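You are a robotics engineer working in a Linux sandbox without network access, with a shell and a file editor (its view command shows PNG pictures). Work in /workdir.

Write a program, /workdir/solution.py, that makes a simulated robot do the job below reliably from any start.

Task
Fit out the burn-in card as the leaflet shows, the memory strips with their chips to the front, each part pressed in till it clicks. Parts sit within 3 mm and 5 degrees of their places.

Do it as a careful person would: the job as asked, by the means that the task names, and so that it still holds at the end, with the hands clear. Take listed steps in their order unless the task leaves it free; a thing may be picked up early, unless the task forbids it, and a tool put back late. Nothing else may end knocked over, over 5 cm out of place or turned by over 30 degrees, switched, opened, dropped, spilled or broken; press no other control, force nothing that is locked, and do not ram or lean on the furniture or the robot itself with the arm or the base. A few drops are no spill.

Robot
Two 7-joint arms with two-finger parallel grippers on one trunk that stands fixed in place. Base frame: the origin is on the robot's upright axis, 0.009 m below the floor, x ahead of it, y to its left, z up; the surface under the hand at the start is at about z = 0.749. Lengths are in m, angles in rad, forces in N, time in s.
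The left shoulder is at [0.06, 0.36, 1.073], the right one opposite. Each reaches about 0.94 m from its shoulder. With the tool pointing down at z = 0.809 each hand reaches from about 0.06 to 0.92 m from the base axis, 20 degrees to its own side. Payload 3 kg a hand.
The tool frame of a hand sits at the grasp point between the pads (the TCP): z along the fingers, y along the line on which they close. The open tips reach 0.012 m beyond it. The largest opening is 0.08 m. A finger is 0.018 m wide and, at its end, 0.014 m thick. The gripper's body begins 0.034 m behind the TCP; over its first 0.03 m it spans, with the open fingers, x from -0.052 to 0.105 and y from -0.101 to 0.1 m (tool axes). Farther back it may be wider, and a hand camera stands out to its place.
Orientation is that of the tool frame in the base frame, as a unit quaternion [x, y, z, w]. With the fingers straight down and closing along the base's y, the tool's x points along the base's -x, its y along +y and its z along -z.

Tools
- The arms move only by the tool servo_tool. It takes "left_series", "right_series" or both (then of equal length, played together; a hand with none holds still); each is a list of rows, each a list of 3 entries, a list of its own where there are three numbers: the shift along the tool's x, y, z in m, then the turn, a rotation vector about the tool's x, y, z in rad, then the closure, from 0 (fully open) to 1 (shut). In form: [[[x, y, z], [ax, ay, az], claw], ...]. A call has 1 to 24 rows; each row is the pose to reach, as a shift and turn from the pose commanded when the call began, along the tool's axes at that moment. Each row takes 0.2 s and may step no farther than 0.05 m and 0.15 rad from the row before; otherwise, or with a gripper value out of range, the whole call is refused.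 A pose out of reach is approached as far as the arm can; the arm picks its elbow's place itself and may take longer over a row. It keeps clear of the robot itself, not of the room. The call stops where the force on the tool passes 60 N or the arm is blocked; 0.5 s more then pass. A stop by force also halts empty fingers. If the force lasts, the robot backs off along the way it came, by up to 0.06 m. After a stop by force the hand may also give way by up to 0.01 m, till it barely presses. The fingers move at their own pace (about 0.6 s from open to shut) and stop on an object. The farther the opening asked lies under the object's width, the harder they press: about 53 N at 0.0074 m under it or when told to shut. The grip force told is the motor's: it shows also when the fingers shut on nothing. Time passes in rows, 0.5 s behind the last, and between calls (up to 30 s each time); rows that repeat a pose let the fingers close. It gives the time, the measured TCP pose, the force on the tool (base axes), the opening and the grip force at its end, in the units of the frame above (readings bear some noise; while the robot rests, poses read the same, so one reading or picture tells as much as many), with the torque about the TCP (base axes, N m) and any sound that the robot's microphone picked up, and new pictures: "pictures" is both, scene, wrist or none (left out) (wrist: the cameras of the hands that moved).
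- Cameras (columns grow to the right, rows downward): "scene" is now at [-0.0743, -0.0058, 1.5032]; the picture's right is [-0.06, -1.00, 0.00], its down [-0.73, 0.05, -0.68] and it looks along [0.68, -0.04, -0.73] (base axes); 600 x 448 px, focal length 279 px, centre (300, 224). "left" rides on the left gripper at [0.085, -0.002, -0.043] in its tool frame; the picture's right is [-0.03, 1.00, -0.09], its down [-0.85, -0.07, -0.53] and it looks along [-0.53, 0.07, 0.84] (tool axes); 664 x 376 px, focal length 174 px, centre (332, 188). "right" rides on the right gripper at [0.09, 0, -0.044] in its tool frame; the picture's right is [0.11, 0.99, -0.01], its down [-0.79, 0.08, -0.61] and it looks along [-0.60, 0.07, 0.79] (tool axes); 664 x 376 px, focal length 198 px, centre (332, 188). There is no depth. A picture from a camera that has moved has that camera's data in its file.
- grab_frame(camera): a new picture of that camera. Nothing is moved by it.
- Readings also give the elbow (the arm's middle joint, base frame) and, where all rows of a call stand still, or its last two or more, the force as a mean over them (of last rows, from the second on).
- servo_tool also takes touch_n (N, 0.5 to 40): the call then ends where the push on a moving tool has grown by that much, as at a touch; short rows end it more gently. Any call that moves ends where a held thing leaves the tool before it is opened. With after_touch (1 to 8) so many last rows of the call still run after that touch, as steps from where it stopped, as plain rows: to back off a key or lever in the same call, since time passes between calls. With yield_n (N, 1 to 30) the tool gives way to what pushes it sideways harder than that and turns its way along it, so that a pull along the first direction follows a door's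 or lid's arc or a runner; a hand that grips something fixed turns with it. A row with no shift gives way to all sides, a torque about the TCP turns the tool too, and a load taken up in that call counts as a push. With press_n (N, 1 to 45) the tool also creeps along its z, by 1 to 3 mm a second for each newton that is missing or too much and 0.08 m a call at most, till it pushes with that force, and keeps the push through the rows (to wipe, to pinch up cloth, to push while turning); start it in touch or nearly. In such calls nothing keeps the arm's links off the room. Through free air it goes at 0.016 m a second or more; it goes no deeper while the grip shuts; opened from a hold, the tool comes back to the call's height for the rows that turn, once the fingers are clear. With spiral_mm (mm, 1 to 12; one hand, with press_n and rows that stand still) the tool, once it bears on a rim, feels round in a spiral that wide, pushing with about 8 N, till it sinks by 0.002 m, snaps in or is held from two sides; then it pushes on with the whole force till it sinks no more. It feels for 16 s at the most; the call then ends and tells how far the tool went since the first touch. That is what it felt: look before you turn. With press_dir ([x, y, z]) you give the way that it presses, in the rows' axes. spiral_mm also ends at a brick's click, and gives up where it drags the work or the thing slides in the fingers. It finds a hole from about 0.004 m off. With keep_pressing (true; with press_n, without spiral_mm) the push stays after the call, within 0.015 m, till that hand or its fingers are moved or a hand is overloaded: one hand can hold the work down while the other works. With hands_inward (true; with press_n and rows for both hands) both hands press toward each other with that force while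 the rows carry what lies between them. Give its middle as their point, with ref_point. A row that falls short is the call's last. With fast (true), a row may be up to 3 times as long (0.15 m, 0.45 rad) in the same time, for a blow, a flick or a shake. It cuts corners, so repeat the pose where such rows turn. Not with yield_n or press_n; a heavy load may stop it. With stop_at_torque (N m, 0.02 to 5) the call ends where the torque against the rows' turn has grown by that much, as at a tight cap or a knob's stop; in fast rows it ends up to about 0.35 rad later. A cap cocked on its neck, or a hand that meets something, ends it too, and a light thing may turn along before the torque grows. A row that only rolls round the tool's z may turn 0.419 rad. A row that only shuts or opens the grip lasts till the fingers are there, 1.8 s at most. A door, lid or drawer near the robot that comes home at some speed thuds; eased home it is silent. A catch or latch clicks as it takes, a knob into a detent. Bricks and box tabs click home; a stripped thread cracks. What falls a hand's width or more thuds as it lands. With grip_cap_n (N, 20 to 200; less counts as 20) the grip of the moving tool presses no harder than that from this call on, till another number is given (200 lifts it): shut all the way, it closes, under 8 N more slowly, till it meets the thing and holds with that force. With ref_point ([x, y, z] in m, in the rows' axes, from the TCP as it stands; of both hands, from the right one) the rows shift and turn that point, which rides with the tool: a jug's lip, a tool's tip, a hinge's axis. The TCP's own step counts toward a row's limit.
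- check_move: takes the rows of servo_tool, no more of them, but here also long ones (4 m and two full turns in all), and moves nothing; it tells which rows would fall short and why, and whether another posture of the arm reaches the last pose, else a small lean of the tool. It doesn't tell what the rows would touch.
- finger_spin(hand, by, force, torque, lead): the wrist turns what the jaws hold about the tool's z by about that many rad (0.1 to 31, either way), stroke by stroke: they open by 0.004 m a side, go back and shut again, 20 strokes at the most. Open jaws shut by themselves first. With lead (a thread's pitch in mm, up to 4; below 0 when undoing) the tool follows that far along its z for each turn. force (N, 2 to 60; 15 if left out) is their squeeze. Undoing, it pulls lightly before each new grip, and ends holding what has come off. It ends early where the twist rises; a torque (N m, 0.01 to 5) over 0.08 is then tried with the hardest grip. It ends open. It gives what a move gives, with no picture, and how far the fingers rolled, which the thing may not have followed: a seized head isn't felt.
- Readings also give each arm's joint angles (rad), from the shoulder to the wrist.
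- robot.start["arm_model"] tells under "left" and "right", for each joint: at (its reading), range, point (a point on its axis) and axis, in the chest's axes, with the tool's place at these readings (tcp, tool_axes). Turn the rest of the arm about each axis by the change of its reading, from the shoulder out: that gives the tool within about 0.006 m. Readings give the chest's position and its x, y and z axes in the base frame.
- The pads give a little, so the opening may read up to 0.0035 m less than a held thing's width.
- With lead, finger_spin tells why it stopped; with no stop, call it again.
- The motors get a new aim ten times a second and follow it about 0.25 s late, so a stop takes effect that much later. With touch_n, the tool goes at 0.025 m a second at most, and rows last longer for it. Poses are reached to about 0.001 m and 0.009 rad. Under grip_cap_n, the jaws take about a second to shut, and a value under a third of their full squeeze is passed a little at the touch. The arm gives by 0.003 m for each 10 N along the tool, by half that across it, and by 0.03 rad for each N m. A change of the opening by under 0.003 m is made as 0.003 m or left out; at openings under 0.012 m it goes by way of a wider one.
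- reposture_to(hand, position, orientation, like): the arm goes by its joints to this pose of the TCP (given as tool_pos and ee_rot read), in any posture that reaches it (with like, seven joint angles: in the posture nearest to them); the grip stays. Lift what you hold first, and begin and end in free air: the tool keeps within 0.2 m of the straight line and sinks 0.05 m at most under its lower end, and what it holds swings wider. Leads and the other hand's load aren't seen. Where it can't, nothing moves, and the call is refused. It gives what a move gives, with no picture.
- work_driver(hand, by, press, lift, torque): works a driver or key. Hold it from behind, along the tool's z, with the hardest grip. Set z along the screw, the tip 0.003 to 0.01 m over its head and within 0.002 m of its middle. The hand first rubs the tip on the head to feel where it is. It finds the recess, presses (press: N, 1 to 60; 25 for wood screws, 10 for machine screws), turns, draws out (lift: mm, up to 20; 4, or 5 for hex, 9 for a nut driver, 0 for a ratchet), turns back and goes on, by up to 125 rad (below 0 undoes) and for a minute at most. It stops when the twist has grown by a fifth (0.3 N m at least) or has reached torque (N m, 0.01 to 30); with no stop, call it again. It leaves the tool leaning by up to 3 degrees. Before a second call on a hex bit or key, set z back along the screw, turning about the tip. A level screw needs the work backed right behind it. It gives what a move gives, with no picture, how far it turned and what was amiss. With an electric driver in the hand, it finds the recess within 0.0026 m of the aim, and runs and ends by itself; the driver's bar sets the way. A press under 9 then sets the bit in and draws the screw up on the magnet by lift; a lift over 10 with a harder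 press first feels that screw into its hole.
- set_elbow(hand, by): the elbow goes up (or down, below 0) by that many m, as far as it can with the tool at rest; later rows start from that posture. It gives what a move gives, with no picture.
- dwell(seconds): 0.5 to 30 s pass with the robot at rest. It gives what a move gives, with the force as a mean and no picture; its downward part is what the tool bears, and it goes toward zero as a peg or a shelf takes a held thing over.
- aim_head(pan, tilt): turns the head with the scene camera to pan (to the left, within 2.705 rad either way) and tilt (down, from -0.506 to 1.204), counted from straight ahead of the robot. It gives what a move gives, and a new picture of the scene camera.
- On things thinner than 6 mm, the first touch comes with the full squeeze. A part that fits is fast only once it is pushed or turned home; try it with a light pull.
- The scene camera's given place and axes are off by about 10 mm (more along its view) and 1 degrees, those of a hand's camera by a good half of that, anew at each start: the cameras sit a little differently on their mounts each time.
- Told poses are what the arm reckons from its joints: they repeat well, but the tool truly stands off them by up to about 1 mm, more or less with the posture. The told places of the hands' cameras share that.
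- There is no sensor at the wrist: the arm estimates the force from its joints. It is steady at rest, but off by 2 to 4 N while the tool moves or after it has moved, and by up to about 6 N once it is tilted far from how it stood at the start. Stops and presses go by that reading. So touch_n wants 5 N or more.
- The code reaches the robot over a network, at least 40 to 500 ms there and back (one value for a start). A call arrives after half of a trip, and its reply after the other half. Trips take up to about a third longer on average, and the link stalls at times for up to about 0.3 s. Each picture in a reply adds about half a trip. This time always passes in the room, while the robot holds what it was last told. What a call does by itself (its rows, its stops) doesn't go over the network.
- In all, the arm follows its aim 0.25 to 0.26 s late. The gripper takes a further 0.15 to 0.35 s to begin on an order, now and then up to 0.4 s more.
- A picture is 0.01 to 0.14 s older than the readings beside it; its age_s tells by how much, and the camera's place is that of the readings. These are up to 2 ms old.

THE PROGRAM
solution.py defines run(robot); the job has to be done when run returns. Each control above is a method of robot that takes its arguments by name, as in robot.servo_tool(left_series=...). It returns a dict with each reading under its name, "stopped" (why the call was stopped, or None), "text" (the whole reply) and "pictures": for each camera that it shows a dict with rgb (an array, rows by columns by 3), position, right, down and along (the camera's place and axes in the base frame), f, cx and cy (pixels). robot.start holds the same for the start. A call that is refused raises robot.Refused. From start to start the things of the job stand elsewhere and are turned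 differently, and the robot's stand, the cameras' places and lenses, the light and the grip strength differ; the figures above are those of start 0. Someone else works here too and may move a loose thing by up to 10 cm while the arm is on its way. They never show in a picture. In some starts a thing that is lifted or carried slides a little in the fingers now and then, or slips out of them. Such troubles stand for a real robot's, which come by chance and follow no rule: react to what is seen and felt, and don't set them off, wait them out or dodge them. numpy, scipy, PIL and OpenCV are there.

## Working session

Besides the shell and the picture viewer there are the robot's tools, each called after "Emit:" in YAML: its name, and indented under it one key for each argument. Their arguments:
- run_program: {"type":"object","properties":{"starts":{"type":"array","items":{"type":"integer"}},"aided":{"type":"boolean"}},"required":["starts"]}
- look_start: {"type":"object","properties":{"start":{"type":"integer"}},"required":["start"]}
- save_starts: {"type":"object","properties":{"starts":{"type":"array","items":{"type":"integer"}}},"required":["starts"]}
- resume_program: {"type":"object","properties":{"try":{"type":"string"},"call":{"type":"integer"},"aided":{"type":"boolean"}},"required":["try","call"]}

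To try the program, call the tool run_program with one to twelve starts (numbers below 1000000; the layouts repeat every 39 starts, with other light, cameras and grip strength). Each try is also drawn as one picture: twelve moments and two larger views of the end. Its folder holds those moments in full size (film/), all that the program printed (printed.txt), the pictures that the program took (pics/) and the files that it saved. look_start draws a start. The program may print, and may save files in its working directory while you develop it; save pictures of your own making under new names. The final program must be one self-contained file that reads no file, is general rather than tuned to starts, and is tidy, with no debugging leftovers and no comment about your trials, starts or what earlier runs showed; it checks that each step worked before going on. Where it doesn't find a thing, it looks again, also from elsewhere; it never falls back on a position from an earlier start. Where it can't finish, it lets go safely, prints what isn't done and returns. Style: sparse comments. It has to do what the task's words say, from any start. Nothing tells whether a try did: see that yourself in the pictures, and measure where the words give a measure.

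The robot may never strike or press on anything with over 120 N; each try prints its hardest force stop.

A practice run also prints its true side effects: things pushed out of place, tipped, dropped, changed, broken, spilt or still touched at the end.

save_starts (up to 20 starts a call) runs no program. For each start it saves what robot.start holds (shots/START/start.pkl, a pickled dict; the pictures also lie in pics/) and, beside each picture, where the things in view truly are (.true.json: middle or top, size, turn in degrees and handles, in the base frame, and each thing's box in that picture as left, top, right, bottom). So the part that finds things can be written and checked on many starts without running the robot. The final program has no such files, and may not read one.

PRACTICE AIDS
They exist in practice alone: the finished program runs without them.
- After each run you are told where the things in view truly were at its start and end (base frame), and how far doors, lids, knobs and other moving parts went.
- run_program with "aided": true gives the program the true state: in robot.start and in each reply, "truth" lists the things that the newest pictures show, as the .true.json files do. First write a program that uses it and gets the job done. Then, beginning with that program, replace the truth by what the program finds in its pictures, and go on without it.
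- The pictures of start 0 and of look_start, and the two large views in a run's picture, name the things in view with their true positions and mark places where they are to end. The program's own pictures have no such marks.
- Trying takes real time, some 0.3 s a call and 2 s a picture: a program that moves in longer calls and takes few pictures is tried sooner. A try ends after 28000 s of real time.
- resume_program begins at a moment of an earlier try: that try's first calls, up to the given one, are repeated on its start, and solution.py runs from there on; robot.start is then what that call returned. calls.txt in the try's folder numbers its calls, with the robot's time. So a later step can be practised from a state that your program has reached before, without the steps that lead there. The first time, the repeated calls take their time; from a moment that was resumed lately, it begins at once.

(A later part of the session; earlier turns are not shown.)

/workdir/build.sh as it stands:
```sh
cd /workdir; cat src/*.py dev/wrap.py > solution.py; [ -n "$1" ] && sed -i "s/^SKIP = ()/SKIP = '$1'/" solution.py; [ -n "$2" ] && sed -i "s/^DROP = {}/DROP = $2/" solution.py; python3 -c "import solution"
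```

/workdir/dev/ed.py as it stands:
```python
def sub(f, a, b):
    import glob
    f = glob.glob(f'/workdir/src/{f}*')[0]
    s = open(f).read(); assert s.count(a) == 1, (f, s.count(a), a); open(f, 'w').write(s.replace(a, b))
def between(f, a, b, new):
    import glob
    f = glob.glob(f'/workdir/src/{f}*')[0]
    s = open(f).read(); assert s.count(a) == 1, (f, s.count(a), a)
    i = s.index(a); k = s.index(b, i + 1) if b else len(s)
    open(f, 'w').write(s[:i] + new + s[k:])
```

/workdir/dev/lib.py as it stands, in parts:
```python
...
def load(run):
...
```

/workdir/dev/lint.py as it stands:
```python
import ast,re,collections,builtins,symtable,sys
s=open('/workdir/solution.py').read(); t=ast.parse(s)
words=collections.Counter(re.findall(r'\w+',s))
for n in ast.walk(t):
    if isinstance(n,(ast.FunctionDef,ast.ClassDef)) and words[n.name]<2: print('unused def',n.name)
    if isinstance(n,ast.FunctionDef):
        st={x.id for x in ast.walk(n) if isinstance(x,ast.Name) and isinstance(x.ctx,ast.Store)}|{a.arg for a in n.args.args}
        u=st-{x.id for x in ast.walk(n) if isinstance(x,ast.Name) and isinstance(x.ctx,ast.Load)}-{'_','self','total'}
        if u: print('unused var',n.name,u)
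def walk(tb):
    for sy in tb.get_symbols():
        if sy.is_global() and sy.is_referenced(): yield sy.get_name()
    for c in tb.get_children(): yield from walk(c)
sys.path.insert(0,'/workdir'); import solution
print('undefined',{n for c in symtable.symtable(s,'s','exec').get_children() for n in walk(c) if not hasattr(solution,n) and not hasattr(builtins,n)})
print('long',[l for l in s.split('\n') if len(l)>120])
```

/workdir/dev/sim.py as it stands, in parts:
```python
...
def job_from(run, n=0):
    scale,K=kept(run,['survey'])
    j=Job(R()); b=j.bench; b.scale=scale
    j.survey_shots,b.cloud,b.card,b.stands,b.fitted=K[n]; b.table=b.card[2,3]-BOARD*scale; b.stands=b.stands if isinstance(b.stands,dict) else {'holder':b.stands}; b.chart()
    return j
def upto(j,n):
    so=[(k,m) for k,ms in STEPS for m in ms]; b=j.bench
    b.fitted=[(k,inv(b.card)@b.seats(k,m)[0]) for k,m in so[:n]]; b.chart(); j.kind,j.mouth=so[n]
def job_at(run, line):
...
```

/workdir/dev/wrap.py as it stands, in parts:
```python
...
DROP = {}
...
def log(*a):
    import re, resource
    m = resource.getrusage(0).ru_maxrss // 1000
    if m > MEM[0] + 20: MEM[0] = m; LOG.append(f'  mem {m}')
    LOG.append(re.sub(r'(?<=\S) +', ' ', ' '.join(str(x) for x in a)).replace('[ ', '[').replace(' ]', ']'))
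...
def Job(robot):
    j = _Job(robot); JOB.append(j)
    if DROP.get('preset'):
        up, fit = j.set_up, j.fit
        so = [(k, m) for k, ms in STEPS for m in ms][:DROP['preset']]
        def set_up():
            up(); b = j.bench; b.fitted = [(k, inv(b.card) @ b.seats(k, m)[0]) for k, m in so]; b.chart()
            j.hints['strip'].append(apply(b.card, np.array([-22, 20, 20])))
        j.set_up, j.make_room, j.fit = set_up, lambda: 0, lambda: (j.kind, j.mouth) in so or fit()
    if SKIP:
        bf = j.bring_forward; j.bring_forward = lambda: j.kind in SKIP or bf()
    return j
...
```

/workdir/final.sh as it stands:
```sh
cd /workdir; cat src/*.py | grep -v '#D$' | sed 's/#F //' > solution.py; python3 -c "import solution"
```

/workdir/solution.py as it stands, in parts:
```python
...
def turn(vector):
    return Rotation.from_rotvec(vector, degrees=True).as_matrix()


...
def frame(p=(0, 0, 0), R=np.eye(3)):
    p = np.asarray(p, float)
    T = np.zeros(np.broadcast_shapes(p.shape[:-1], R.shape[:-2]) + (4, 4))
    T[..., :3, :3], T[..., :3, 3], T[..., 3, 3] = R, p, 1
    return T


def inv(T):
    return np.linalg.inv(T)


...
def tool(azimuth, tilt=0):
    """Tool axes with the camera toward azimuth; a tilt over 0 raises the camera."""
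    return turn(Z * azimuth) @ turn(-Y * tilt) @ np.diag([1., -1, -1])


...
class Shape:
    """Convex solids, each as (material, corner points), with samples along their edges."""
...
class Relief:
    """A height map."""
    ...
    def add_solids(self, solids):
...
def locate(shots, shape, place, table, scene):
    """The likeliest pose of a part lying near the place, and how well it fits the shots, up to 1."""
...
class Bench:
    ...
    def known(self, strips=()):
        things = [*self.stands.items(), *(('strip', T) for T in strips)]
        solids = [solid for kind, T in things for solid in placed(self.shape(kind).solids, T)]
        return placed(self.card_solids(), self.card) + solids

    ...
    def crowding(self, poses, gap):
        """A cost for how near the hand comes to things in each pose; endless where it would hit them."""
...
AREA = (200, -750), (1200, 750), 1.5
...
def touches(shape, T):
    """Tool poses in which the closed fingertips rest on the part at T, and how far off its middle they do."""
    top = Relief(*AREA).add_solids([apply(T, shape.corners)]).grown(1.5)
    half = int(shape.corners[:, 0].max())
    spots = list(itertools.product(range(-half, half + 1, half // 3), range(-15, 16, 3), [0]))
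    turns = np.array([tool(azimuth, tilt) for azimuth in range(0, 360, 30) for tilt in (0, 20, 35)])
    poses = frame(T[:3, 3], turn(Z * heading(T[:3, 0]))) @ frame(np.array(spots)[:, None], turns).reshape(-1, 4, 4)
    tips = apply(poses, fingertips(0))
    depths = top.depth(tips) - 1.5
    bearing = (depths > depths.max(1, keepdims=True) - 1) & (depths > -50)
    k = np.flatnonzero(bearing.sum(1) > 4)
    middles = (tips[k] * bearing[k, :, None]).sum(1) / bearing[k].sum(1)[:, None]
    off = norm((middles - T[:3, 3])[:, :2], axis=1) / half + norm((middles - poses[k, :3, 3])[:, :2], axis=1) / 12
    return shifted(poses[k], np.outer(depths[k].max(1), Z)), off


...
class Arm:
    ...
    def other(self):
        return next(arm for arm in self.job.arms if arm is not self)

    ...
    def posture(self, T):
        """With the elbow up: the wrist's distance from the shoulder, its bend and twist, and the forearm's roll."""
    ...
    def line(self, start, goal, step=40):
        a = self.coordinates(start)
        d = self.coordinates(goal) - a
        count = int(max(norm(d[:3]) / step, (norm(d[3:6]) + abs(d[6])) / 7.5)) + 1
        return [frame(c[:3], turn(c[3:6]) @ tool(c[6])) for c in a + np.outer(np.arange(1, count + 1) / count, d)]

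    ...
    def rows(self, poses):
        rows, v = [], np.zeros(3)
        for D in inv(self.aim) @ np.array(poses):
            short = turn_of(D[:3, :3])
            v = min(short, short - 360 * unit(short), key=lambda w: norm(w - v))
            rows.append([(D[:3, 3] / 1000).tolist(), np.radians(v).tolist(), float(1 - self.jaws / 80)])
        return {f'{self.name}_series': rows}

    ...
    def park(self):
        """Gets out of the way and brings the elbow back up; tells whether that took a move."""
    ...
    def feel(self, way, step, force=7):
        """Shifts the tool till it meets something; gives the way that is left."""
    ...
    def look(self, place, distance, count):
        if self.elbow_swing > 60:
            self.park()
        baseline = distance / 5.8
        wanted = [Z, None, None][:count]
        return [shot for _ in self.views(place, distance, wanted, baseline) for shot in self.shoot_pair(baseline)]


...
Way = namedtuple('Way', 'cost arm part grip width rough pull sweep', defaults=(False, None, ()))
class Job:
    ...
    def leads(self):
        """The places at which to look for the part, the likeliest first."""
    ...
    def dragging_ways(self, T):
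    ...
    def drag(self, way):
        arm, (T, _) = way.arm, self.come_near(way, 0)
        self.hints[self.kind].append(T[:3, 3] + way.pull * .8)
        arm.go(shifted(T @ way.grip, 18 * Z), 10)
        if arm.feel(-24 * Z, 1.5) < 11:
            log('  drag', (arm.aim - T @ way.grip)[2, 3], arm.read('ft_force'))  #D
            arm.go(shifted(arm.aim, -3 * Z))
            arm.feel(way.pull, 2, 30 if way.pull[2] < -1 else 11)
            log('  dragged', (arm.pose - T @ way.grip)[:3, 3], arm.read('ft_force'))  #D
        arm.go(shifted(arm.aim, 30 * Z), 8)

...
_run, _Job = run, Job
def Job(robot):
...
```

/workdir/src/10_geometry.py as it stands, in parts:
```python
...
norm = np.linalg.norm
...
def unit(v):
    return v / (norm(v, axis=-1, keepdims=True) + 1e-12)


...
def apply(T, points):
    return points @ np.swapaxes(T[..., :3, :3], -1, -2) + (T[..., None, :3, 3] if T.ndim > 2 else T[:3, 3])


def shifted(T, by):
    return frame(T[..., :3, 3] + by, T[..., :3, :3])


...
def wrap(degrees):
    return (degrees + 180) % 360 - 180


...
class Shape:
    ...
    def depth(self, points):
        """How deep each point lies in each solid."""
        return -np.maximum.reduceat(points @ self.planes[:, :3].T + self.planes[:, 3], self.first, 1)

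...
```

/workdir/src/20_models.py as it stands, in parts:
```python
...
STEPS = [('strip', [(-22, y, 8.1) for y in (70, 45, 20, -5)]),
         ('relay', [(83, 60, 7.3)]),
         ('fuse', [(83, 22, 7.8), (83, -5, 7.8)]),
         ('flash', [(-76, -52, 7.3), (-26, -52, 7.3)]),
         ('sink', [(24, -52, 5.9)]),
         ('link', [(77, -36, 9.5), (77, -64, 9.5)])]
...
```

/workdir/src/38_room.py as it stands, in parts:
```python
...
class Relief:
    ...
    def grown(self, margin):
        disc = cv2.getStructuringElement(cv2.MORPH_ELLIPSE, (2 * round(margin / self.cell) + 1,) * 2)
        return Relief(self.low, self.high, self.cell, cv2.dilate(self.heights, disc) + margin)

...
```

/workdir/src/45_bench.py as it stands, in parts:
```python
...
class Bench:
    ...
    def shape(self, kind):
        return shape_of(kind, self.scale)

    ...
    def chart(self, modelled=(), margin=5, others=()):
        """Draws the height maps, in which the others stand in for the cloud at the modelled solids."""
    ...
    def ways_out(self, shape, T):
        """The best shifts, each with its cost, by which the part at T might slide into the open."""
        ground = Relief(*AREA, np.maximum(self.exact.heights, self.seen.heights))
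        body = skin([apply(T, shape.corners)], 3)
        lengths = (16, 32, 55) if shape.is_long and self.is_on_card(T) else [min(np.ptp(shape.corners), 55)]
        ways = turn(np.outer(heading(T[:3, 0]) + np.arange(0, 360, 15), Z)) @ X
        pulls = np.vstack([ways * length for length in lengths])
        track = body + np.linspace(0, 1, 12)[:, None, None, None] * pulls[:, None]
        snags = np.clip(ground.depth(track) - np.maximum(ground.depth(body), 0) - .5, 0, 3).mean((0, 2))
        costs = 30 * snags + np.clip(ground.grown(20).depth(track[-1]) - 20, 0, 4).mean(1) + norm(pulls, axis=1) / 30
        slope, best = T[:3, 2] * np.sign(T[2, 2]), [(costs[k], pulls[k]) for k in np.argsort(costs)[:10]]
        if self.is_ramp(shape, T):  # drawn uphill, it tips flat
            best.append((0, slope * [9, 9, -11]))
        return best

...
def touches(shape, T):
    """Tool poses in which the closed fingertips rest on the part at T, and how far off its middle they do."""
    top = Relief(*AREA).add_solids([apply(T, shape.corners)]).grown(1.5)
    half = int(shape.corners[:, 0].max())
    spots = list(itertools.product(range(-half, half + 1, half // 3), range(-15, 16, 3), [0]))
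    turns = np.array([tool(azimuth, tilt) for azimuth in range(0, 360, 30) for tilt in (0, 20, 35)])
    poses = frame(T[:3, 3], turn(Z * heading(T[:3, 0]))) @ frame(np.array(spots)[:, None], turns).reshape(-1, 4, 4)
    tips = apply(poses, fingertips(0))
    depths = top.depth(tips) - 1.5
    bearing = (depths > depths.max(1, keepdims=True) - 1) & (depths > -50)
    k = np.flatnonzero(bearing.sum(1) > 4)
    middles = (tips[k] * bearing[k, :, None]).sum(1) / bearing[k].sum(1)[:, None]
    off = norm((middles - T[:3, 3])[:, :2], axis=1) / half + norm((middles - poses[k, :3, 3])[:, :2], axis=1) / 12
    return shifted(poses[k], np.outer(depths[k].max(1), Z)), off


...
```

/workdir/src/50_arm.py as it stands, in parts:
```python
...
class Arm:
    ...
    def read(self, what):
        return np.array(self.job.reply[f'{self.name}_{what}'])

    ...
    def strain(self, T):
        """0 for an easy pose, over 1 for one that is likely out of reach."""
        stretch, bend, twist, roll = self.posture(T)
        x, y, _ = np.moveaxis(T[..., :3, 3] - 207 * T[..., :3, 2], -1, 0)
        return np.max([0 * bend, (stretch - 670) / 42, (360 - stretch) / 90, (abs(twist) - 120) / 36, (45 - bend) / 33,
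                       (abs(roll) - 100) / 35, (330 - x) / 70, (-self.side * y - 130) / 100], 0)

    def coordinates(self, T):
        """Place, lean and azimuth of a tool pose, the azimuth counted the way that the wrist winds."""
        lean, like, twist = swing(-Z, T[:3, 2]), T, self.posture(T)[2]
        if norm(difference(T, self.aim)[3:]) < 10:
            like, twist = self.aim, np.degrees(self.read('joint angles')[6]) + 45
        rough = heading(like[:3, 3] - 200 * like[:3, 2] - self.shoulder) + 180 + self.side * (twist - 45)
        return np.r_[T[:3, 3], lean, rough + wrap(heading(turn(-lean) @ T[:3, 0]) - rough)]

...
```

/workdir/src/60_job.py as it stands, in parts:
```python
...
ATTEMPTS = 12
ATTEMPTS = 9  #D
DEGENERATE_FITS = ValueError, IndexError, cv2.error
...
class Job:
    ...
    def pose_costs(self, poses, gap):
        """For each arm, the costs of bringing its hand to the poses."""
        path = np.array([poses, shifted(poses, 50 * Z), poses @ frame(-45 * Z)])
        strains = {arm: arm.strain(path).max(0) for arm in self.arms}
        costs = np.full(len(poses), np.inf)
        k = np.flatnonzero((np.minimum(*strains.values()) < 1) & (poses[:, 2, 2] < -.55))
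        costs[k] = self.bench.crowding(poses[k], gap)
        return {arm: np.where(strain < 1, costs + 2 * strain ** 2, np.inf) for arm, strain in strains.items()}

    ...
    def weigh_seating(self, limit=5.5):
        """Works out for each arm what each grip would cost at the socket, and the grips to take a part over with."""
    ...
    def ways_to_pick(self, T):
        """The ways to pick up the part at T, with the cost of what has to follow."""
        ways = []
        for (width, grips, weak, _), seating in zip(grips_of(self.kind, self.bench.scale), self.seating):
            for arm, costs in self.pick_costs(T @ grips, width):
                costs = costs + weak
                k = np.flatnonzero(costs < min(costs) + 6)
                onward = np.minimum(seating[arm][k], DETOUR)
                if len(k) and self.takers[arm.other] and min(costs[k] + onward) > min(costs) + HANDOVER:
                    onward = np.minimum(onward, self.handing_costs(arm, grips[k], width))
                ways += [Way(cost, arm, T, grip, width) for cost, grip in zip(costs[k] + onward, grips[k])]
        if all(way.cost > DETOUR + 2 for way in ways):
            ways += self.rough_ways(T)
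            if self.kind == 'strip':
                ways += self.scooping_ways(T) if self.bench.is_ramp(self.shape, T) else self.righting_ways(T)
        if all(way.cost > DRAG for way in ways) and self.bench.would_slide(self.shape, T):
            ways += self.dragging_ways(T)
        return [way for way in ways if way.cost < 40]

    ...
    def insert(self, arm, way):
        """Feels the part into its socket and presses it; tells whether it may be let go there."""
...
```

```bash
cd /workdir && python3 - <<'EOF'
import glob,re,numpy as np
for f in sorted(glob.glob('runs/*/log.txt')):
    L=open(f).read().split('\n')
    for i,l in enumerate(L):
        if l.startswith('TROUBLE it was moved'):
            g=lambda s:[(np.array(m[1].split(),float)[:2].round(),float(m[2])) for x in s for m in [re.match(r'  locate \[(.*?)\] (\S+)',x)] if m and float(m[2])>.55]
            a,b=g(L[:i]),g(L[i:i+30])
            print(f[5:-8],L[i+1][:6],a[-1:] and a[-1][0],'->',[(*x[0],round(min(np.hypot(x[0][0]-60,abs(x[0][1])-360),9e9))) for x in b[:2]].__repr__().replace('np.float64',''))
EOF
grep -h "^check" runs/*/log.txt | cut -c1-175 | awk -F'[' '{split($2,a,"."); if (a[1]>690) print}' | sort -t'[' -k2 | head -20; grep -h "stretched" runs/*/log.txt | cut -c1-150 | tail -5
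```

```text
015_start0 sink ( [514.  44.] -> [((469.0), (89.0), 491), ((783.0), (-239.0), 733)]
019_start3 fuse ( [] -> [((753.0), (-87.0), 745), ((753.0), (-87.0), 745)]
019_start3 fuse ( [753. -87.] -> [((753.0), (-87.0), 745)]
019_start3 fuse ( [753. -87.] -> []
019_start3 flash  [753. -87.] -> []
019_start3 link ( [ 609. -229.] -> [((414.0), (-11.0), 497), ((414.0), (-10.0), 498)]
019_start3 link ( [ 609. -229.] -> [((414.0), (-11.0), 497), ((414.0), (-10.0), 498)]
019_start3 link ( [414. -11.] -> [((414.0), (-10.0), 498), ((414.0), (-11.0), 497)]
019_start3 link ( [414. -10.] -> [((414.0), (-11.0), 497)]
019_start3 link ( [414. -10.] -> [((414.0), (-11.0), 497)]
019_start3 link ( [414. -11.] -> []
020_start3 strip  [399.  12.] -> [((323.0), (62.0), 397), ((399.0), (11.0), 487)]
023_start7 fuse ( [850. 154.] -> [((822.0), (231.0), 773), ((527.0), (79.0), 545)]
026_start46  [] -> []
029_start16 sink ( [452.  63.] -> [((419.0), (109.0), 438), ((871.0), (-174.0), 832)]
031_start52 relay  [586.  63.] -> [((585.0), (63.0), 603), ((428.0), (13.0), 506)]
034_start20 fuse ( [ 524. -226.] -> [((436.0), (-274.0), 386)]
034_start23 fuse ( [845. -52.] -> []
037_start63 link ( [507. -78.] -> [((676.0), (-232.0), 629)]
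047_start71 fuse ( [ 852. -202.] -> [((938.0), (-185.0), 895), ((515.0), (45.0), 553)]
check 7 [708. 87. -131.] right hand would fall short: row 1, 2, 3, 4 (row 1: joint 7 at its end (1 is at the shoulder); short by 0.023 m and 0.698 rad; ano
! right [780. 25. 818.] None ['right hand out of reach, approached as far as the arm can: row 3 (row 3: the arm is stretched; short by 0.013 m and 0.0
! right [780. 25. 818.] None ['right hand out of reach, approached as far as the arm can: row 2 (row 2: the arm is stretched; short by 0.013 m and 0.0
! right [797. -18. 820.] None ['right hand out of reach, approached as far as the arm can: row 2 (row 2: the arm is stretched; short by 0.003 m and 0.
! right [797. -18. 820.] None ['right hand out of reach, approached as far as the arm can: row 5 (row 5: the arm is stretched; short by 0.01 m and 0.0
! right [797. -18. 820.] None ['right hand out of reach, approached as far as the arm can: row 2 (row 2: the arm is stretched; short by 0.008 m and 0.
```

```bash
cd /workdir && cat src/*.py | grep -v '#D$' | sed 's/#F //' > solution.py && cat >> solution.py <<'EOF'

def run(robot):
    import re
    job = Job(robot); arm = job.arms[0]
    arm.park(); arm.other.park()
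    for az, tilt, y, z in ((11, 45, -185, 790), (11, 35, -185, 790), (191, -24, -185, 790), (22, 36, -10, 850)):
        out = []
        for want in (710, 714, 716, 718, 720, 722, 725):
            xs = np.arange(800, 1000, .25)
            P = frame(np.c_[xs, 0 * xs + y, 0 * xs + z], tool(az, tilt))
            goal = P[abs(arm.posture(P)[0] - want).argmin()]
            path = arm.line(arm.aim, goal); path = path[::-1][::len(path) // 6 + 1][::-1]
            text = robot.check_move(**arm.rows(path + [goal]))['text']
            m = re.search(r'short: (.*?) \(.*?: (.*?); short by (\S+) m and (\S+)', text)
            out.append(f'{want}:' + (f'{m[1]} {m[2][-9:]} {m[3]} {m[4]}' if m else 'ok'))
        print(az, tilt, ' | '.join(out))
EOF
```

```text
(no output)
```

Emit:
run_program:
  starts: [71]
  aided: true

```text
start 71: the program ran to its end; ended at 10 s after 30 calls; force stops 0; side effects: none; picture: runs/048_start71/film.png
truly, at the start (base frame, m): memory strip middle [0.686, 0.255, 0.76], turned 13.0 degrees; memory strip middle [0.691, 0.233, 0.76], turned 13.0 degrees; memory strip middle [0.697, 0.211, 0.76], turned 13.0 degrees; memory strip middle [0.702, 0.189, 0.76], turned 14.0 degrees; flash carrier middle [0.816, -0.107, 0.756], turned 131.0 degrees; flash carrier middle [0.799, -0.253, 0.75], turned 169.0 degrees; heat sink middle [0.515, 0.044, 0.75], turned 71.0 degrees; orange relay middle [0.567, -0.254, 0.747], turned -146.0 degrees; blade fuse middle [0.837, 0.027, 0.742], turned 111.0 degrees; blade fuse middle [0.849, -0.201, 0.742], turned 75.0 degrees; bias link middle [0.632, -0.201, 0.744], turned 91.0 degrees; bias link middle [0.716, -0.119, 0.75], turned -165.0 degrees; cube sensor middle [0.621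, 0.333, 0.757], turned -80.0 degrees; round sensor middle [0.612, 0.385, 0.761], turned -80.0 degrees; clamp thumb nut middle [0.679, 0.341, 0.755], turned -80.0 degrees; memory strip holder middle [0.694, 0.223, 0.747], turned -77.0 degrees
truly, at the end (base frame, m): memory strip middle [0.686, 0.255, 0.76], turned 13.0 degrees; memory strip middle [0.691, 0.233, 0.76], turned 13.0 degrees; memory strip middle [0.697, 0.211, 0.76], turned 13.0 degrees; memory strip middle [0.702, 0.189, 0.76], turned 14.0 degrees; flash carrier middle [0.816, -0.107, 0.756], turned 131.0 degrees; flash carrier middle [0.799, -0.253, 0.75], turned 169.0 degrees; heat sink middle [0.515, 0.044, 0.75], turned 71.0 degrees; orange relay middle [0.567, -0.254, 0.747], turned -146.0 degrees; blade fuse middle [0.837, 0.027, 0.742], turned 111.0 degrees; blade fuse middle [0.849, -0.201, 0.742], turned 75.0 degrees; bias link middle [0.632, -0.201, 0.744], turned 91.0 degrees; bias link middle [0.716, -0.119, 0.75], turned -165.0 degrees; fixture plate middle [0.614, 0.565, 0.794], turned -96.0 degrees; round sensor middle [0.612, 0.385, 0.761], turned -80.0 degrees; socket thumb nut middle [0.699, -0.431, 0.801], turned -36.0 degrees; clamp thumb nut middle [0.669, 0.397, 0.755], turned -80.0 degrees
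11 45 710:ok | 714:ok | 716:ok | 718:ok | 720:ok | 722:row 6, 7 stretched 0.004 0.017 | 725:row 6, 7 stretched 0.007 0.035
11 35 710:ok | 714:ok | 716:ok | 718:ok | 720:ok | 722:row 6, 7 stretched 0.004 0.017 | 725:row 6, 7 stretched 0.007 0.035
191 -24 710:ok | 714:ok | 716:ok | 718:ok | 720:ok | 722:row 5, 6 stretched 0.003 0.0 | 725:row 5, 6 stretched 0.008 0.0
22 36 710:ok | 714:ok | 716:ok | 718:ok | 720:ok | 722:row 6, 7 stretched 0.003 0.017 | 725:row 6, 7 stretched 0.007 0.035
```

```bash
cd /workdir && python3 - <<'EOF'
import sys; sys.path.insert(0,'dev')
from ed import *
sub('45', "range(0, 360, 30) for tilt in (0, 20, 35)])", "range(0, 360, 15) for tilt in (0, 20, 36, 45)])")
between('50', "        return np.max([0 * bend, (stretch - 670) / 42", "    def coordinates", '''        return np.max([np.interp(stretch, (670, 708, 719, 900), (0, .9, 1, 5)), (360 - stretch) / 90,
                       (abs(twist) - 120) / 36, (45 - bend) / 33, (abs(roll) - 100) / 35, (330 - x) / 70,
                       (-self.side * y - 130) / 100], 0)

''')
sub('60', "        return {arm: np.where(strain < 1, costs + 2 * strain ** 2, np.inf) for arm, strain in strains.items()}",
'''        return {arm: np.where(strain < 1, costs + 2 * strain ** 2 + np.maximum(arm.posture(poses)[0] - 711, 0), np.inf)
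                for arm, strain in strains.items()}''')
sub('60', "if way.cost < 40]", "if way.cost < 55]")
EOF
cat > /tmp/t.py <<'EOF'
import sys; sys.path.insert(0,'/workdir/dev'); sys.path.insert(0,'/workdir')
from sim import *
for run in ('046_start32','047_start71'):
    L=open(f'/workdir/runs/{run}/log.txt').read().split('\n')
    j,S,T=job_at(run,[i for i,l in enumerate(L) if l.startswith('  no way')][0]); b=j.bench; j.mouth=(83,22,7.8); j.weigh_seating(0)
    for dx in (0,-6,-12,-20,-30,-40):
        T2=shifted(T,[dx,0,0]); b.chart([apply(T,j.shape.corners)],5); t=time.time()
        w=sorted(j.ways_to_pick(T2),key=lambda w:w.cost+10*(w.pull is not None))
        print(dx,len(w),w and (round(float(w[0].cost),1),w[0].arm.name,round(float(w[0].width)),w[0].pull,(T2@w[0].grip)[:3,2],apply(w[0].grip,np.array([-9,0,12])),np.round(w[0].arm.posture(T2@w[0].grip))),round(time.time()-t))
EOF
python3 /tmp/t.py
```

```text
0 36 (36.9, 'right', 0, array([-19.32,  -8.2 ,   0.  ]), array([ 0.58,  0.08, -0.81]), array([ -0.07,  -1.81, -12.09]), array([ 718.,   25., -105.,  -19.])) 1
-6 104 (32.5, 'right', 0, array([-20.78,  -2.92,   0.  ]), array([ 0.58,  0.08, -0.81]), array([  5.95,  -2.45, -11.98]), array([ 713.,   22., -103.,  -21.])) 1
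-12 120 (28.7, 'right', 0, array([-20.78,  -2.92,   0.  ]), array([ 0.58,  0.08, -0.81]), array([-0.04, -2.49, -8.92]), array([ 711.,   21., -102.,  -22.])) 1
-20 162 (19.3, 'right', 18, None, array([ 0.46,  0.2 , -0.87]), array([-0.1 ,  2.19, -6.65]), array([ 713.,   26., -134.,   -1.])) 1
-30 59 (15.8, 'right', 17, None, array([ 0.47,  0.18, -0.87]), array([ 0.  ,  2.22, -0.26]), array([ 711.,   25., -132.,   -4.])) 1
-40 94 (15.5, 'right', 17, None, array([ 0.47,  0.18, -0.87]), array([ 0.  ,  2.46, -4.42]), array([ 698.,   20., -130.,   -5.])) 1
0 2 (44.1, 'right', 0, array([  5.3 , -20.34,   0.  ]), array([ 0.59, -0.  , -0.81]), array([  6.06,   0.5 , -15.26]), array([ 717.,   23., -111.,  -16.])) 1
-6 30 (30.4, 'right', 0, array([  5.3 , -20.34,   0.  ]), array([ 0.59, -0.  , -0.81]), array([  6.06,   0.5 , -15.26]), array([ 712.,   20., -109.,  -17.])) 1
-12 125 (24.4, 'right', 19, None, array([ 0.71, -0.04, -0.71]), array([ 0.64,  2.17, -1.99]), array([717.,  15., -97., -30.])) 1
-20 397 (20.9, 'right', 19, None, array([ 0.71, -0.04, -0.71]), array([ 0.64,  2.17, -1.99]), array([714.,  14., -97., -30.])) 1
-30 91 (16.1, 'right', 19, None, array([ 0.5 , -0.03, -0.87]), array([ 1.05,  3.01, -3.94]), array([ 711.,   27., -108.,  -15.])) 1
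-40 186 (14.8, 'right', 17, None, array([ 0.52, -0.14, -0.84]), array([ 0.  ,  3.19, -3.93]), array([704.,  27., -83., -30.])) 1
```

```bash
cd /workdir && python3 - <<'EOF'
import sys; sys.path.insert(0,'dev')
from ed import *
sub('45', '''    off = norm((middles - T[:3, 3])[:, :2], axis=1) / half + norm((middles - poses[k, :3, 3])[:, :2], axis=1) / 12
''', '''    outward = (middles - T[:3, 3]) * [1, 1, 0]
    off = norm(outward, axis=1) / half + norm((middles - poses[k, :3, 3])[:, :2], axis=1) / 12
    if not shape.is_long:
        off[top.depth(middles + 4 * unit(outward)) < -50] = np.inf
''')
sub('45', "range(-15, 16, 3), [0]))", "range(-16, 17, 2), [0]))")
sub('45', '''        costs = 30 * snags + np.clip(ground.grown(20).depth(track[-1]) - 20, 0, 4).mean(1) + norm(pulls, axis=1) / 30
''', '''        costs = 30 * snags + np.clip(ground.grown(20).depth(track[-1]) - 20, 0, 4).mean(1)
        costs += norm(pulls, axis=1) / 30 + pulls[:, 0] / 60
''')
s=open('dev/wrap.py').read()
s=s.replace("so = [(k, m) for k, ms in STEPS for m in ms][:DROP['preset']]","so = [[(k, m) for k, ms in STEPS for m in ms][i] for i in DROP['preset']]").replace("            j.hints['strip'].append(apply(b.card, np.array([-22, 20, 20])))\n","")
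open('dev/wrap.py','w').write(s)
EOF
sed -i 's/(0,-6,-12,-20,-30,-40)/(0,-6,-12)/' /tmp/t.py; python3 /tmp/t.py; python3 - <<'EOF'
import pickle
L=open('/workdir/runs/047_start71/log.txt').read().split('\n'); i=[k for k,l in enumerate(L) if 'it was moved' in l][0]
print([q[:3] for q in pickle.load(open('/workdir/runs/047_start71/q.pkl','rb')) if abs(q[1]-i)<3][:8])
EOF
```

```text
0 15 (37.1, 'right', 0, array([-20.78,  -2.92,   0.  ]), array([ 0.58,  0.08, -0.81]), array([  3.94,  -2.12, -12.03]), array([ 718.,   25., -106.,  -19.])) 1
-6 122 (32.1, 'right', 0, array([-19.32,  -8.2 ,   0.  ]), array([ 0.58,  0.08, -0.81]), array([-0.05, -2.25, -9.98]), array([ 715.,   23., -103.,  -20.])) 1
-12 167 (28.2, 'right', 0, array([-20.83,   2.56,   0.  ]), array([ 0.58,  0.08, -0.81]), array([ 5.98, -2.98, -7.82]), array([ 711.,   21., -103.,  -21.])) 1
0 0 [] 1
-6 45 (32.7, 'right', 0, array([-18.13,  10.64,   0.  ]), array([ 0.59, -0.  , -0.81]), array([ 8.06, -1.72, -8.15]), array([ 716.,   22., -111.,  -16.])) 1
-12 224 (24.4, 'right', 19, None, array([ 0.71, -0.04, -0.71]), array([ 0.64,  2.17, -1.99]), array([717.,  15., -97., -30.])) 1
[(384, 82, 643.5), (387, 85, 649.5), (388, 85, 651.2), (389, 85, 653.0), (391, 85, 654.5), (394, 85, 659.5), (396, 85, 661.0), (399, 85, 665.6)]
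```

```bash
cd /workdir && ls shots | tr '\n' ' '; python3 - <<'EOF'
import glob,json,numpy as np
names={'flash carrier':22,'heat sink':22,'orange relay':18,'blade fuse':6,'bias link':12}
rng=np.random.default_rng(0); D=[];ps=[]
for d in sorted(glob.glob('/workdir/shots/*')):
    th={}
    for f in glob.glob(d+'/pics/*.true.json'):
        J=json.load(open(f)); J=J if isinstance(J,list) else J.get('things',J)
        for t in J:
            if t['name'] in names: th[tuple(np.round(t['centre'],2))]=t
    for t in th.values():
        c=np.array(t['centre'])*1000; r=np.hypot(c[0]-60,abs(c[1])-360); D.append(r)
        a=rng.uniform(0,6.283,2000); m=rng.uniform(50,100,2000)
        ps.append((np.hypot(c[0]+m*np.cos(a)-60,abs(c[1]+m*np.sin(a))-360)>884+names[t['name']]).mean())
print(len(D),np.percentile(D,[50,75,90,95,99,100]).round(),np.mean(ps))
EOF
```

```text
0 1 10 11 12 13 14 15 16 17 18 19 2 3 4 5 6 7 8 9 160 [654. 749. 806. 837. 861. 876.] 0.016496875
```

```bash
cd /workdir && bash build.sh "strip relay flash sink link" && sed -i 's/^ATTEMPTS = 9  #D/ATTEMPTS = 0/' solution.py
```

```text
(no output)
```

Emit:
resume_program:
  try: "045_start32"
  call: 199
  aided: true

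```text
start 32: the program ran to its end; ended at 694 s after 229 calls; force stops 0; side effects: none; picture: runs/049_start32/film.png
truly, at the start (base frame, m): memory strip middle [0.686, 0.255, 0.76], turned 13.0 degrees; memory strip middle [0.691, 0.233, 0.76], turned 13.0 degrees; memory strip middle [0.697, 0.211, 0.76], turned 13.0 degrees; memory strip middle [0.702, 0.189, 0.76], turned 13.0 degrees; flash carrier middle [0.816, -0.107, 0.756], turned 131.0 degrees; flash carrier middle [0.799, -0.253, 0.75], turned 169.0 degrees; heat sink middle [0.515, 0.044, 0.75], turned 71.0 degrees; orange relay middle [0.567, -0.254, 0.747], turned -146.0 degrees; blade fuse middle [0.849, 0.032, 0.742], turned 111.0 degrees; blade fuse middle [0.863, -0.205, 0.742], turned 75.0 degrees; bias link middle [0.632, -0.201, 0.744], turned 91.0 degrees; bias link middle [0.716, -0.119, 0.75], turned -165.0 degrees; scorched contact block middle [0.717, -0.263, 0.754], turned -103.0 degrees; spare part pad middle [0.717, -0.263, 0.743]; socket thumb nut middle [0.699, -0.431, 0.801], turned -36.0 degrees; plug holder middle [0.775, -0.11, 0.747], turned -81.0 degrees
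truly, at the end (base frame, m): memory strip middle [0.686, 0.255, 0.76], turned 13.0 degrees; memory strip middle [0.691, 0.233, 0.76], turned 13.0 degrees; memory strip middle [0.697, 0.211, 0.76], turned 13.0 degrees; memory strip middle [0.702, 0.189, 0.76], turned 13.0 degrees; flash carrier middle [0.816, -0.107, 0.756], turned 131.0 degrees; flash carrier middle [0.799, -0.253, 0.75], turned 169.0 degrees; heat sink middle [0.515, 0.044, 0.75], turned 71.0 degrees; orange relay middle [0.567, -0.254, 0.747], turned -146.0 degrees; blade fuse middle [0.879, -0.011, 0.742], turned 109.0 degrees; blade fuse middle [0.863, -0.205, 0.742], turned 75.0 degrees; bias link middle [0.632, -0.201, 0.744], turned 91.0 degrees; bias link middle [0.716, -0.119, 0.75], turned -165.0 degrees; fixture plate middle [0.614, 0.565, 0.794], turned -96.0 degrees; socket thumb nut middle [0.699, -0.431, 0.801], turned -36.0 degrees; clamp thumb nut middle [0.669, 0.397, 0.755], turned -80.0 degrees; pressure plate middle [0.729, -0.453, 0.789], turned -36.0 degrees
fitted 0 calls 229 pics 75 mem 546 cpu 35 ['it had to be drawn into the open first']
```

```bash
cd /workdir && grep -v "reposture\|->\|mem" runs/049_start32/log.txt | cut -c1-230 | sed -n '8,60p'
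```

```text
fuse (83, 22, 7.8) t 541.4
leads [([880.0, -10.0], 0.74), ([866.0, -206.0], 0.75), ([808.0, -114.0], 0.48), ([721.0, -266.0], 0.26), ([676.0, 332.0], 0.5), ([853.0, -13.0], 0.38)]
  locate [880.03 -9.67 742.28] 0.79 off [-0.1 -0.1 -0.1] yaw -0 tilt 87/87
  barred? 0
  pick right 37.5 rough [-19.29 -8.29 0.] w 0 tilt 36 grip [4. -17.29 -9.18] off [-0.1 -0.1 -0.1] yaw -0 tilt 87/87
  confirm [-0.16 -0.1 -0.02 0.08] 0.8
  drag -6.0 [-0.6 1.5 7.]
  dragged [-16.87 -6.9 -4.29] [2.7 1.3 7.5]
TROUBLE it had to be drawn into the open first
fuse (83, 22, 7.8) t 609.5
  locate [881.96 -10.42 743.19] 0.74 off [0. 0.5 -1.] yaw -0 tilt 87/87
  barred? 0
  no way 0 []
  locate [882.09 -10.5 742.74] 0.79 off [-0.1 0.5 -0.6] yaw -0 tilt 87/87
  barred? 0
  no way 0 []
  locate [878.54 -11.16 743.59] 0.48 off [-0.8 -0.4 -4.5] yaw 1 tilt 87/155
flash (-76, -52, 7.3) t 680.5
sink (24, -52, 5.9) t 680.5
link (77, -36, 9.5) t 680.5
fuse (83, -5, 7.8) t 680.5
```

```bash
cd /workdir && python3 - <<'EOF'
import sys; sys.path.insert(0,'dev')
from ed import *
sub('45', '''    off = norm(outward, axis=1) / half + norm((middles - poses[k, :3, 3])[:, :2], axis=1) / 12
''', '''    off = norm(outward, axis=1) / half + norm((middles - poses[k, :3, 3])[:, :2], axis=1) / 12 + 4 * poses[k, 2, 0]
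''')
sub('45', "and how far off its middle they do.", "and how far off its middle and upright.")
sub('60', "if arm.feel(-24 * Z, 1.5) < 11:", "if arm.feel(-27 * Z, 1.5) < 14:")
EOF
bash build.sh "strip relay flash sink link" && sed -i 's/^ATTEMPTS = 9  #D/ATTEMPTS = 0/' solution.py; cat >> solution.py <<'EOF'

def bf(self):
    b = self.bench; self.leads()
    for place, tilt, zs in (((866, -206, 742), 36, (0, -4, -8)), ((880, -10, 742), 36, (-7, -5))):
        place = np.array(place, float)
        for z in (*zs, None):
            shots = self.arms[0].look(place + 5 * Z, 150, 2)
            T, share = locate(shots, self.shape, place, b.table, Shape(b.known(), spacing=4)); place = T[:3, 3]
            log('  locate', place, round(share, 2), off(self, T))
            if z is None: break
            P = frame(apply(T, z * Z) * [1, 1, 0] + (b.table + 3) * Z, tool(8, tilt)) @ frame([9, 0, -12])
            log('  try', z, np.round(self.arms[0].posture(P)), b.crowding(shifted(P, .8 * Z)[None], 0))
            self.drag(Way(0, self.arms[0], T, inv(T) @ P, 0, True, np.array([-15., -3, 0])))
_Job.bring_forward = bf
EOF
```

```text
(no output)
```

Emit:
resume_program:
  try: "045_start32"
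  call: 199
  aided: true

```text
start 32: the program ran to its end; ended at 791 s after 281 calls; force stops 0; side effects: none; picture: runs/050_start32/film.png
truly, at the start (base frame, m): memory strip middle [0.686, 0.255, 0.76], turned 13.0 degrees; memory strip middle [0.691, 0.233, 0.76], turned 13.0 degrees; memory strip middle [0.697, 0.211, 0.76], turned 13.0 degrees; memory strip middle [0.702, 0.189, 0.76], turned 13.0 degrees; flash carrier middle [0.816, -0.107, 0.756], turned 131.0 degrees; flash carrier middle [0.799, -0.253, 0.75], turned 169.0 degrees; heat sink middle [0.515, 0.044, 0.75], turned 71.0 degrees; orange relay middle [0.567, -0.254, 0.747], turned -146.0 degrees; blade fuse middle [0.849, 0.032, 0.742], turned 111.0 degrees; blade fuse middle [0.863, -0.205, 0.742], turned 75.0 degrees; bias link middle [0.632, -0.201, 0.744], turned 91.0 degrees; bias link middle [0.716, -0.119, 0.75], turned -165.0 degrees; scorched contact block middle [0.717, -0.263, 0.754], turned -103.0 degrees; spare part pad middle [0.717, -0.263, 0.743]; socket thumb nut middle [0.699, -0.431, 0.801], turned -36.0 degrees; plug holder middle [0.775, -0.11, 0.747], turned -81.0 degrees
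truly, at the end (base frame, m): memory strip middle [0.686, 0.255, 0.76], turned 13.0 degrees; memory strip middle [0.691, 0.233, 0.76], turned 13.0 degrees; memory strip middle [0.697, 0.211, 0.76], turned 13.0 degrees; memory strip middle [0.702, 0.189, 0.76], turned 13.0 degrees; flash carrier middle [0.816, -0.107, 0.756], turned 131.0 degrees; flash carrier middle [0.799, -0.253, 0.75], turned 169.0 degrees; heat sink middle [0.515, 0.044, 0.75], turned 71.0 degrees; orange relay middle [0.567, -0.254, 0.747], turned -146.0 degrees; blade fuse middle [0.875, -0.011, 0.742], turned 110.0 degrees; blade fuse middle [0.838, -0.21, 0.742], turned 73.0 degrees; bias link middle [0.632, -0.201, 0.744], turned 91.0 degrees; bias link middle [0.716, -0.119, 0.75], turned -165.0 degrees; fixture plate middle [0.614, 0.565, 0.794], turned -96.0 degrees; socket thumb nut middle [0.699, -0.431, 0.801], turned -36.0 degrees; clamp thumb nut middle [0.669, 0.397, 0.755], turned -80.0 degrees; pressure plate middle [0.729, -0.453, 0.789], turned -36.0 degrees
fitted 0 calls 281 pics 83 mem 361 cpu 26 []
```

```bash
cd /workdir && grep -v "reposture\|->\|mem" runs/050_start32/log.txt | cut -c1-230 | sed -n '10,60p'
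```

```text
  locate [866.05 -205.91 741.52] 0.75 off [0. 0.1 0.6] yaw -1 tilt 87/87
  try 0 [661. 4. -129. -5.] [2.71]
  confirm [0.23 -0.42 -0.02 0.05] 0.92
  drag 1.860928053310431 [-1.8 0.7 2.8]
  dragged [-11.9 -4.7 1.66] [0.5 1.6 3.9]
  locate [850.98 -208.67 742.29] 0.8 off [0.1 -0.2 -0.1] yaw 0 tilt 87/87
  try -4 [657. 4. -146. 9.] [1.51]
  confirm [0.17 0.04 -0.04 -0.02] 0.83
  drag 0.879593616879788 [-1.5 1.9 0.4]
  dragged [-14.13 -3.52 0.58] [0.7 1.3 3.]
  locate [841.97 -210.42 742.37] 0.84 off [0.1 0.6 -0.2] yaw -1 tilt 87/87
  try -8 [666. 8. -149. 11.] [0.44]
  confirm [0.2 0.04 -0.02 -0.06] 0.84
  drag 0.35824492430288046 [-2.9 1.5 1.9]
  dragged [-16.3 -3.1 -3.14] [-3.5 0.2 -0.3]
  locate [840.85 -210.98 742.36] 0.78 off [0.2 0.1 -0.2] yaw -1 tilt 87/87
  locate [880.1 -9.73 742.99] 0.84 off [-0.2 -0. -0.4] yaw -1 tilt 87/79
  try -7 [723. 29. -107. -17.] [inf]
  confirm [-0.07 0. -0.03 0.] 0.82
! right [874. -12. 749.] None ['right hand out of reach, approached as far as the arm can: row 16 (row 16: the arm is stretched; short by 0.003 m and 0.0 rad)']
! right [874. -12. 749.] None ['right hand out of reach, approached as far as the arm can: row 3 (row 3: the arm is stretched; short by 0.003 m and 0.0 rad)']
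  drag -1.825830675969769 [-0.2 2.4 5.8]
  dragged [-19.35 -3.69 -3.13] [-0.1 1.9 0.5]
  locate [879.67 -8.98 743.14] 0.83 off [0.2 0.2 -0.5] yaw -0 tilt 87/79
  try -5 [724. 29. -107. -17.] [inf]
  confirm [-0.03 -0.02 -0.03 0.09] 0.78
! right [875. -11. 749.] None ['right hand out of reach, approached as far as the arm can: row 9 (row 9: the arm is stretched; short by 0.003 m and 0.0 rad)']
! right [875. -11. 749.] None ['right hand out of reach, approached as far as the arm can: row 5 (row 5: the arm is stretched; short by 0.003 m and 0.0 rad)']
! right [875. -11. 749.] None ['right hand out of reach, approached as far as the arm can: row 4 (row 4: the arm is stretched; short by 0.003 m and 0.0 rad)']
! right [875. -11. 749.] None ['right hand out of reach, approached as far as the arm can: row 3 (row 3: the arm is stretched; short by 0.004 m and 0.0 rad)']
  drag -1.0291534043986985 [-2.4 0.8 2.2]
  dragged [-19.24 -5.17 -3.13] [1. -0.1 2.2]
  locate [878.15 -10.01 741.64] 0.76 off [-0.2 0.1 0.5] yaw -0 tilt 87/87
flash (-76, -52, 7.3) t 783.2
sink (24, -52, 5.9) t 783.2
link (77, -36, 9.5) t 783.2
fuse (83, -5, 7.8) t 783.2
```

```bash
cd /workdir && python3 - <<'EOF'
import sys; sys.path.insert(0,'dev')
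from ed import *
sub('45', '''    top = Relief(*AREA).add_solids([apply(T, shape.corners)]).grown(1.5)
''', '''    body = np.vstack([points for material, points in shape.solids if material not in ('steel', 'brass')])
    top = Relief(*AREA).add_solids([apply(T, body)]).grown(1.5)
''')
EOF
sed -i 's/(0,-6,-12)/(0,-6,-12,-18)/' /tmp/t.py; python3 /tmp/t.py; cat > /tmp/t2.py <<'EOF'
import sys; sys.path.insert(0,'/workdir/dev'); sys.path.insert(0,'/workdir')
from sim import *
import resource
j=job_from('/workdir/runs/043_start53'); b=j.bench
for n in (0,4,5,7,9,10):
    upto(j,n); j.weigh_seating(0)
    for R in (np.eye(3), turn(X*90)):
        T=frame(j.station,turn(Z*20)@R); T=shifted(T,(b.table-apply(T,j.shape.corners)[:,2].min())*Z); t=time.time()
        w=sorted(j.dragging_ways(T),key=lambda w:w.cost)[0]
        print(j.kind,round(float(w.cost),1),w.pull,(T@w.grip)[:3,2],(T@w.grip-T)[:3,3],round(time.time()-t,1),resource.getrusage(0).ru_maxrss//1000)
EOF
python3 /tmp/t2.py; bash final.sh && python3 dev/lint.py; sed -n '/^def touches/,/^def facing/p' solution.py
```

```text
0 0 [] 1
-6 0 [] 1
-12 89 (36.8, 'right', 0, array([-20.78,  -2.92,   0.  ]), array([ 0.58,  0.08, -0.81]), array([ 2.  , -2.93, -3.77]), array([ 715.,   23., -103.,  -20.])) 1
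-18 119 (21.1, 'right', 18, None, array([ 0.46,  0.2 , -0.87]), array([-0.1 ,  2.19, -6.65]), array([ 715.,   27., -134.,   -1.])) 1
0 0 [] 1
-6 3 (44.8, 'right', 0, array([-18.13,  10.64,   0.  ]), array([ 0.59, -0.  , -0.81]), array([ 8.06, -2.38, -4.11]), array([ 719.,   25., -113.,  -14.])) 1
-12 124 (24.4, 'right', 19, None, array([ 0.71, -0.04, -0.71]), array([ 0.64,  2.17, -1.99]), array([717.,  15., -97., -30.])) 1
-18 447 (21.4, 'right', 19, None, array([ 0.71, -0.04, -0.71]), array([ 0.64,  2.17, -1.99]), array([715.,  14., -96., -30.])) 1
strip 18.7 [-49.85  23.24   0.  ] [ 0.  0. -1.] [ 0.   0.  27.3] 0.9 286
strip 18.9 [-49.85  23.24   0.  ] [ 0.  0. -1.] [ 0.  -0.  13.7] 1.3 371
relay 18.4 [-26.1   12.17   0.  ] [ 0.  0. -1.] [ 0.94  0.34 23.7 ] 1.3 371
relay 18.5 [-26.1   12.17   0.  ] [ 0.  0. -1.] [ 0.94  0.34 20.4 ] 1.3 392
fuse 18.1 [-20.03   9.34   0.  ] [ 0.  0. -1.] [ 0.   0.  18.4] 0.9 392
fuse 18.2 [-20.03   9.34   0.  ] [ 0.  0. -1.] [ 0.   -0.   14.75] 1.1 392
flash 18.6 [-30.82  14.37   0.  ] [ 0.  0. -1.] [-1.88 -0.68 19.35] 1.4 414
flash 18.7 [-30.82  14.37   0.  ] [ 0.  0. -1.] [-2.56  1.2  26.2 ] 1.1 414
sink 18.6 [-25.47  11.88   0.  ] [ 0.  0. -1.] [ 1.88  0.68 23.3 ] 1.4 414
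sink 18.5 [-25.47  11.88   0.  ] [ 0.  0. -1.] [ 1.88  0.68 26.35] 1.3 414
link 18.6 [-29.77  13.88   0.  ] [ 0.  0. -1.] [ 1.88  0.68 21.2 ] 1.0 414
link 18.8 [-29.77  13.88   0.  ] [ 0.  0. -1.] [ 1.88  0.68 16.8 ] 1.3 429
undefined set()
long []
def touches(shape, T):
    """Tool poses in which the closed fingertips rest on the part at T, and how far off its middle and upright."""
    body = np.vstack([points for material, points in shape.solids if material not in ('steel', 'brass')])
    top = Relief(*AREA).add_solids([apply(T, body)]).grown(1.5)
    half = int(shape.corners[:, 0].max())
    spots = list(itertools.product(range(-half, half + 1, half // 3), range(-16, 17, 2), [0]))
    turns = np.array([tool(azimuth, tilt) for azimuth in range(0, 360, 15) for tilt in (0, 20, 36, 45)])
    poses = frame(T[:3, 3], turn(Z * heading(T[:3, 0]))) @ frame(np.array(spots)[:, None], turns).reshape(-1, 4, 4)
    tips = apply(poses, fingertips(0))
    depths = top.depth(tips) - 1.5
    bearing = (depths > depths.max(1, keepdims=True) - 1) & (depths > -50)
    k = np.flatnonzero(bearing.sum(1) > 4)
    middles = (tips[k] * bearing[k, :, None]).sum(1) / bearing[k].sum(1)[:, None]
    outward = (middles - T[:3, 3]) * [1, 1, 0]
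    off = norm(outward, axis=1) / half + norm((middles - poses[k, :3, 3])[:, :2], axis=1) / 12 + 4 * poses[k, 2, 0]
    if not shape.is_long:
        off[top.depth(middles + 4 * unit(outward)) < -50] = np.inf
    return shifted(poses[k], np.outer(depths[k].max(1), Z)), off


def facing(a, b, side):
```

```bash
cd /workdir && bash final.sh && python3 dev/lint.py; wc solution.py; ls
```

```text
undefined set()
long []
  2233  14507 116425 solution.py
base.py
build.sh
cal0.pkl
cal0.py
dev
final.sh
mont.py
o.py
pics
pr.sh
runs
shots
solution.py
src
start0
t.py
tr.py
v
```

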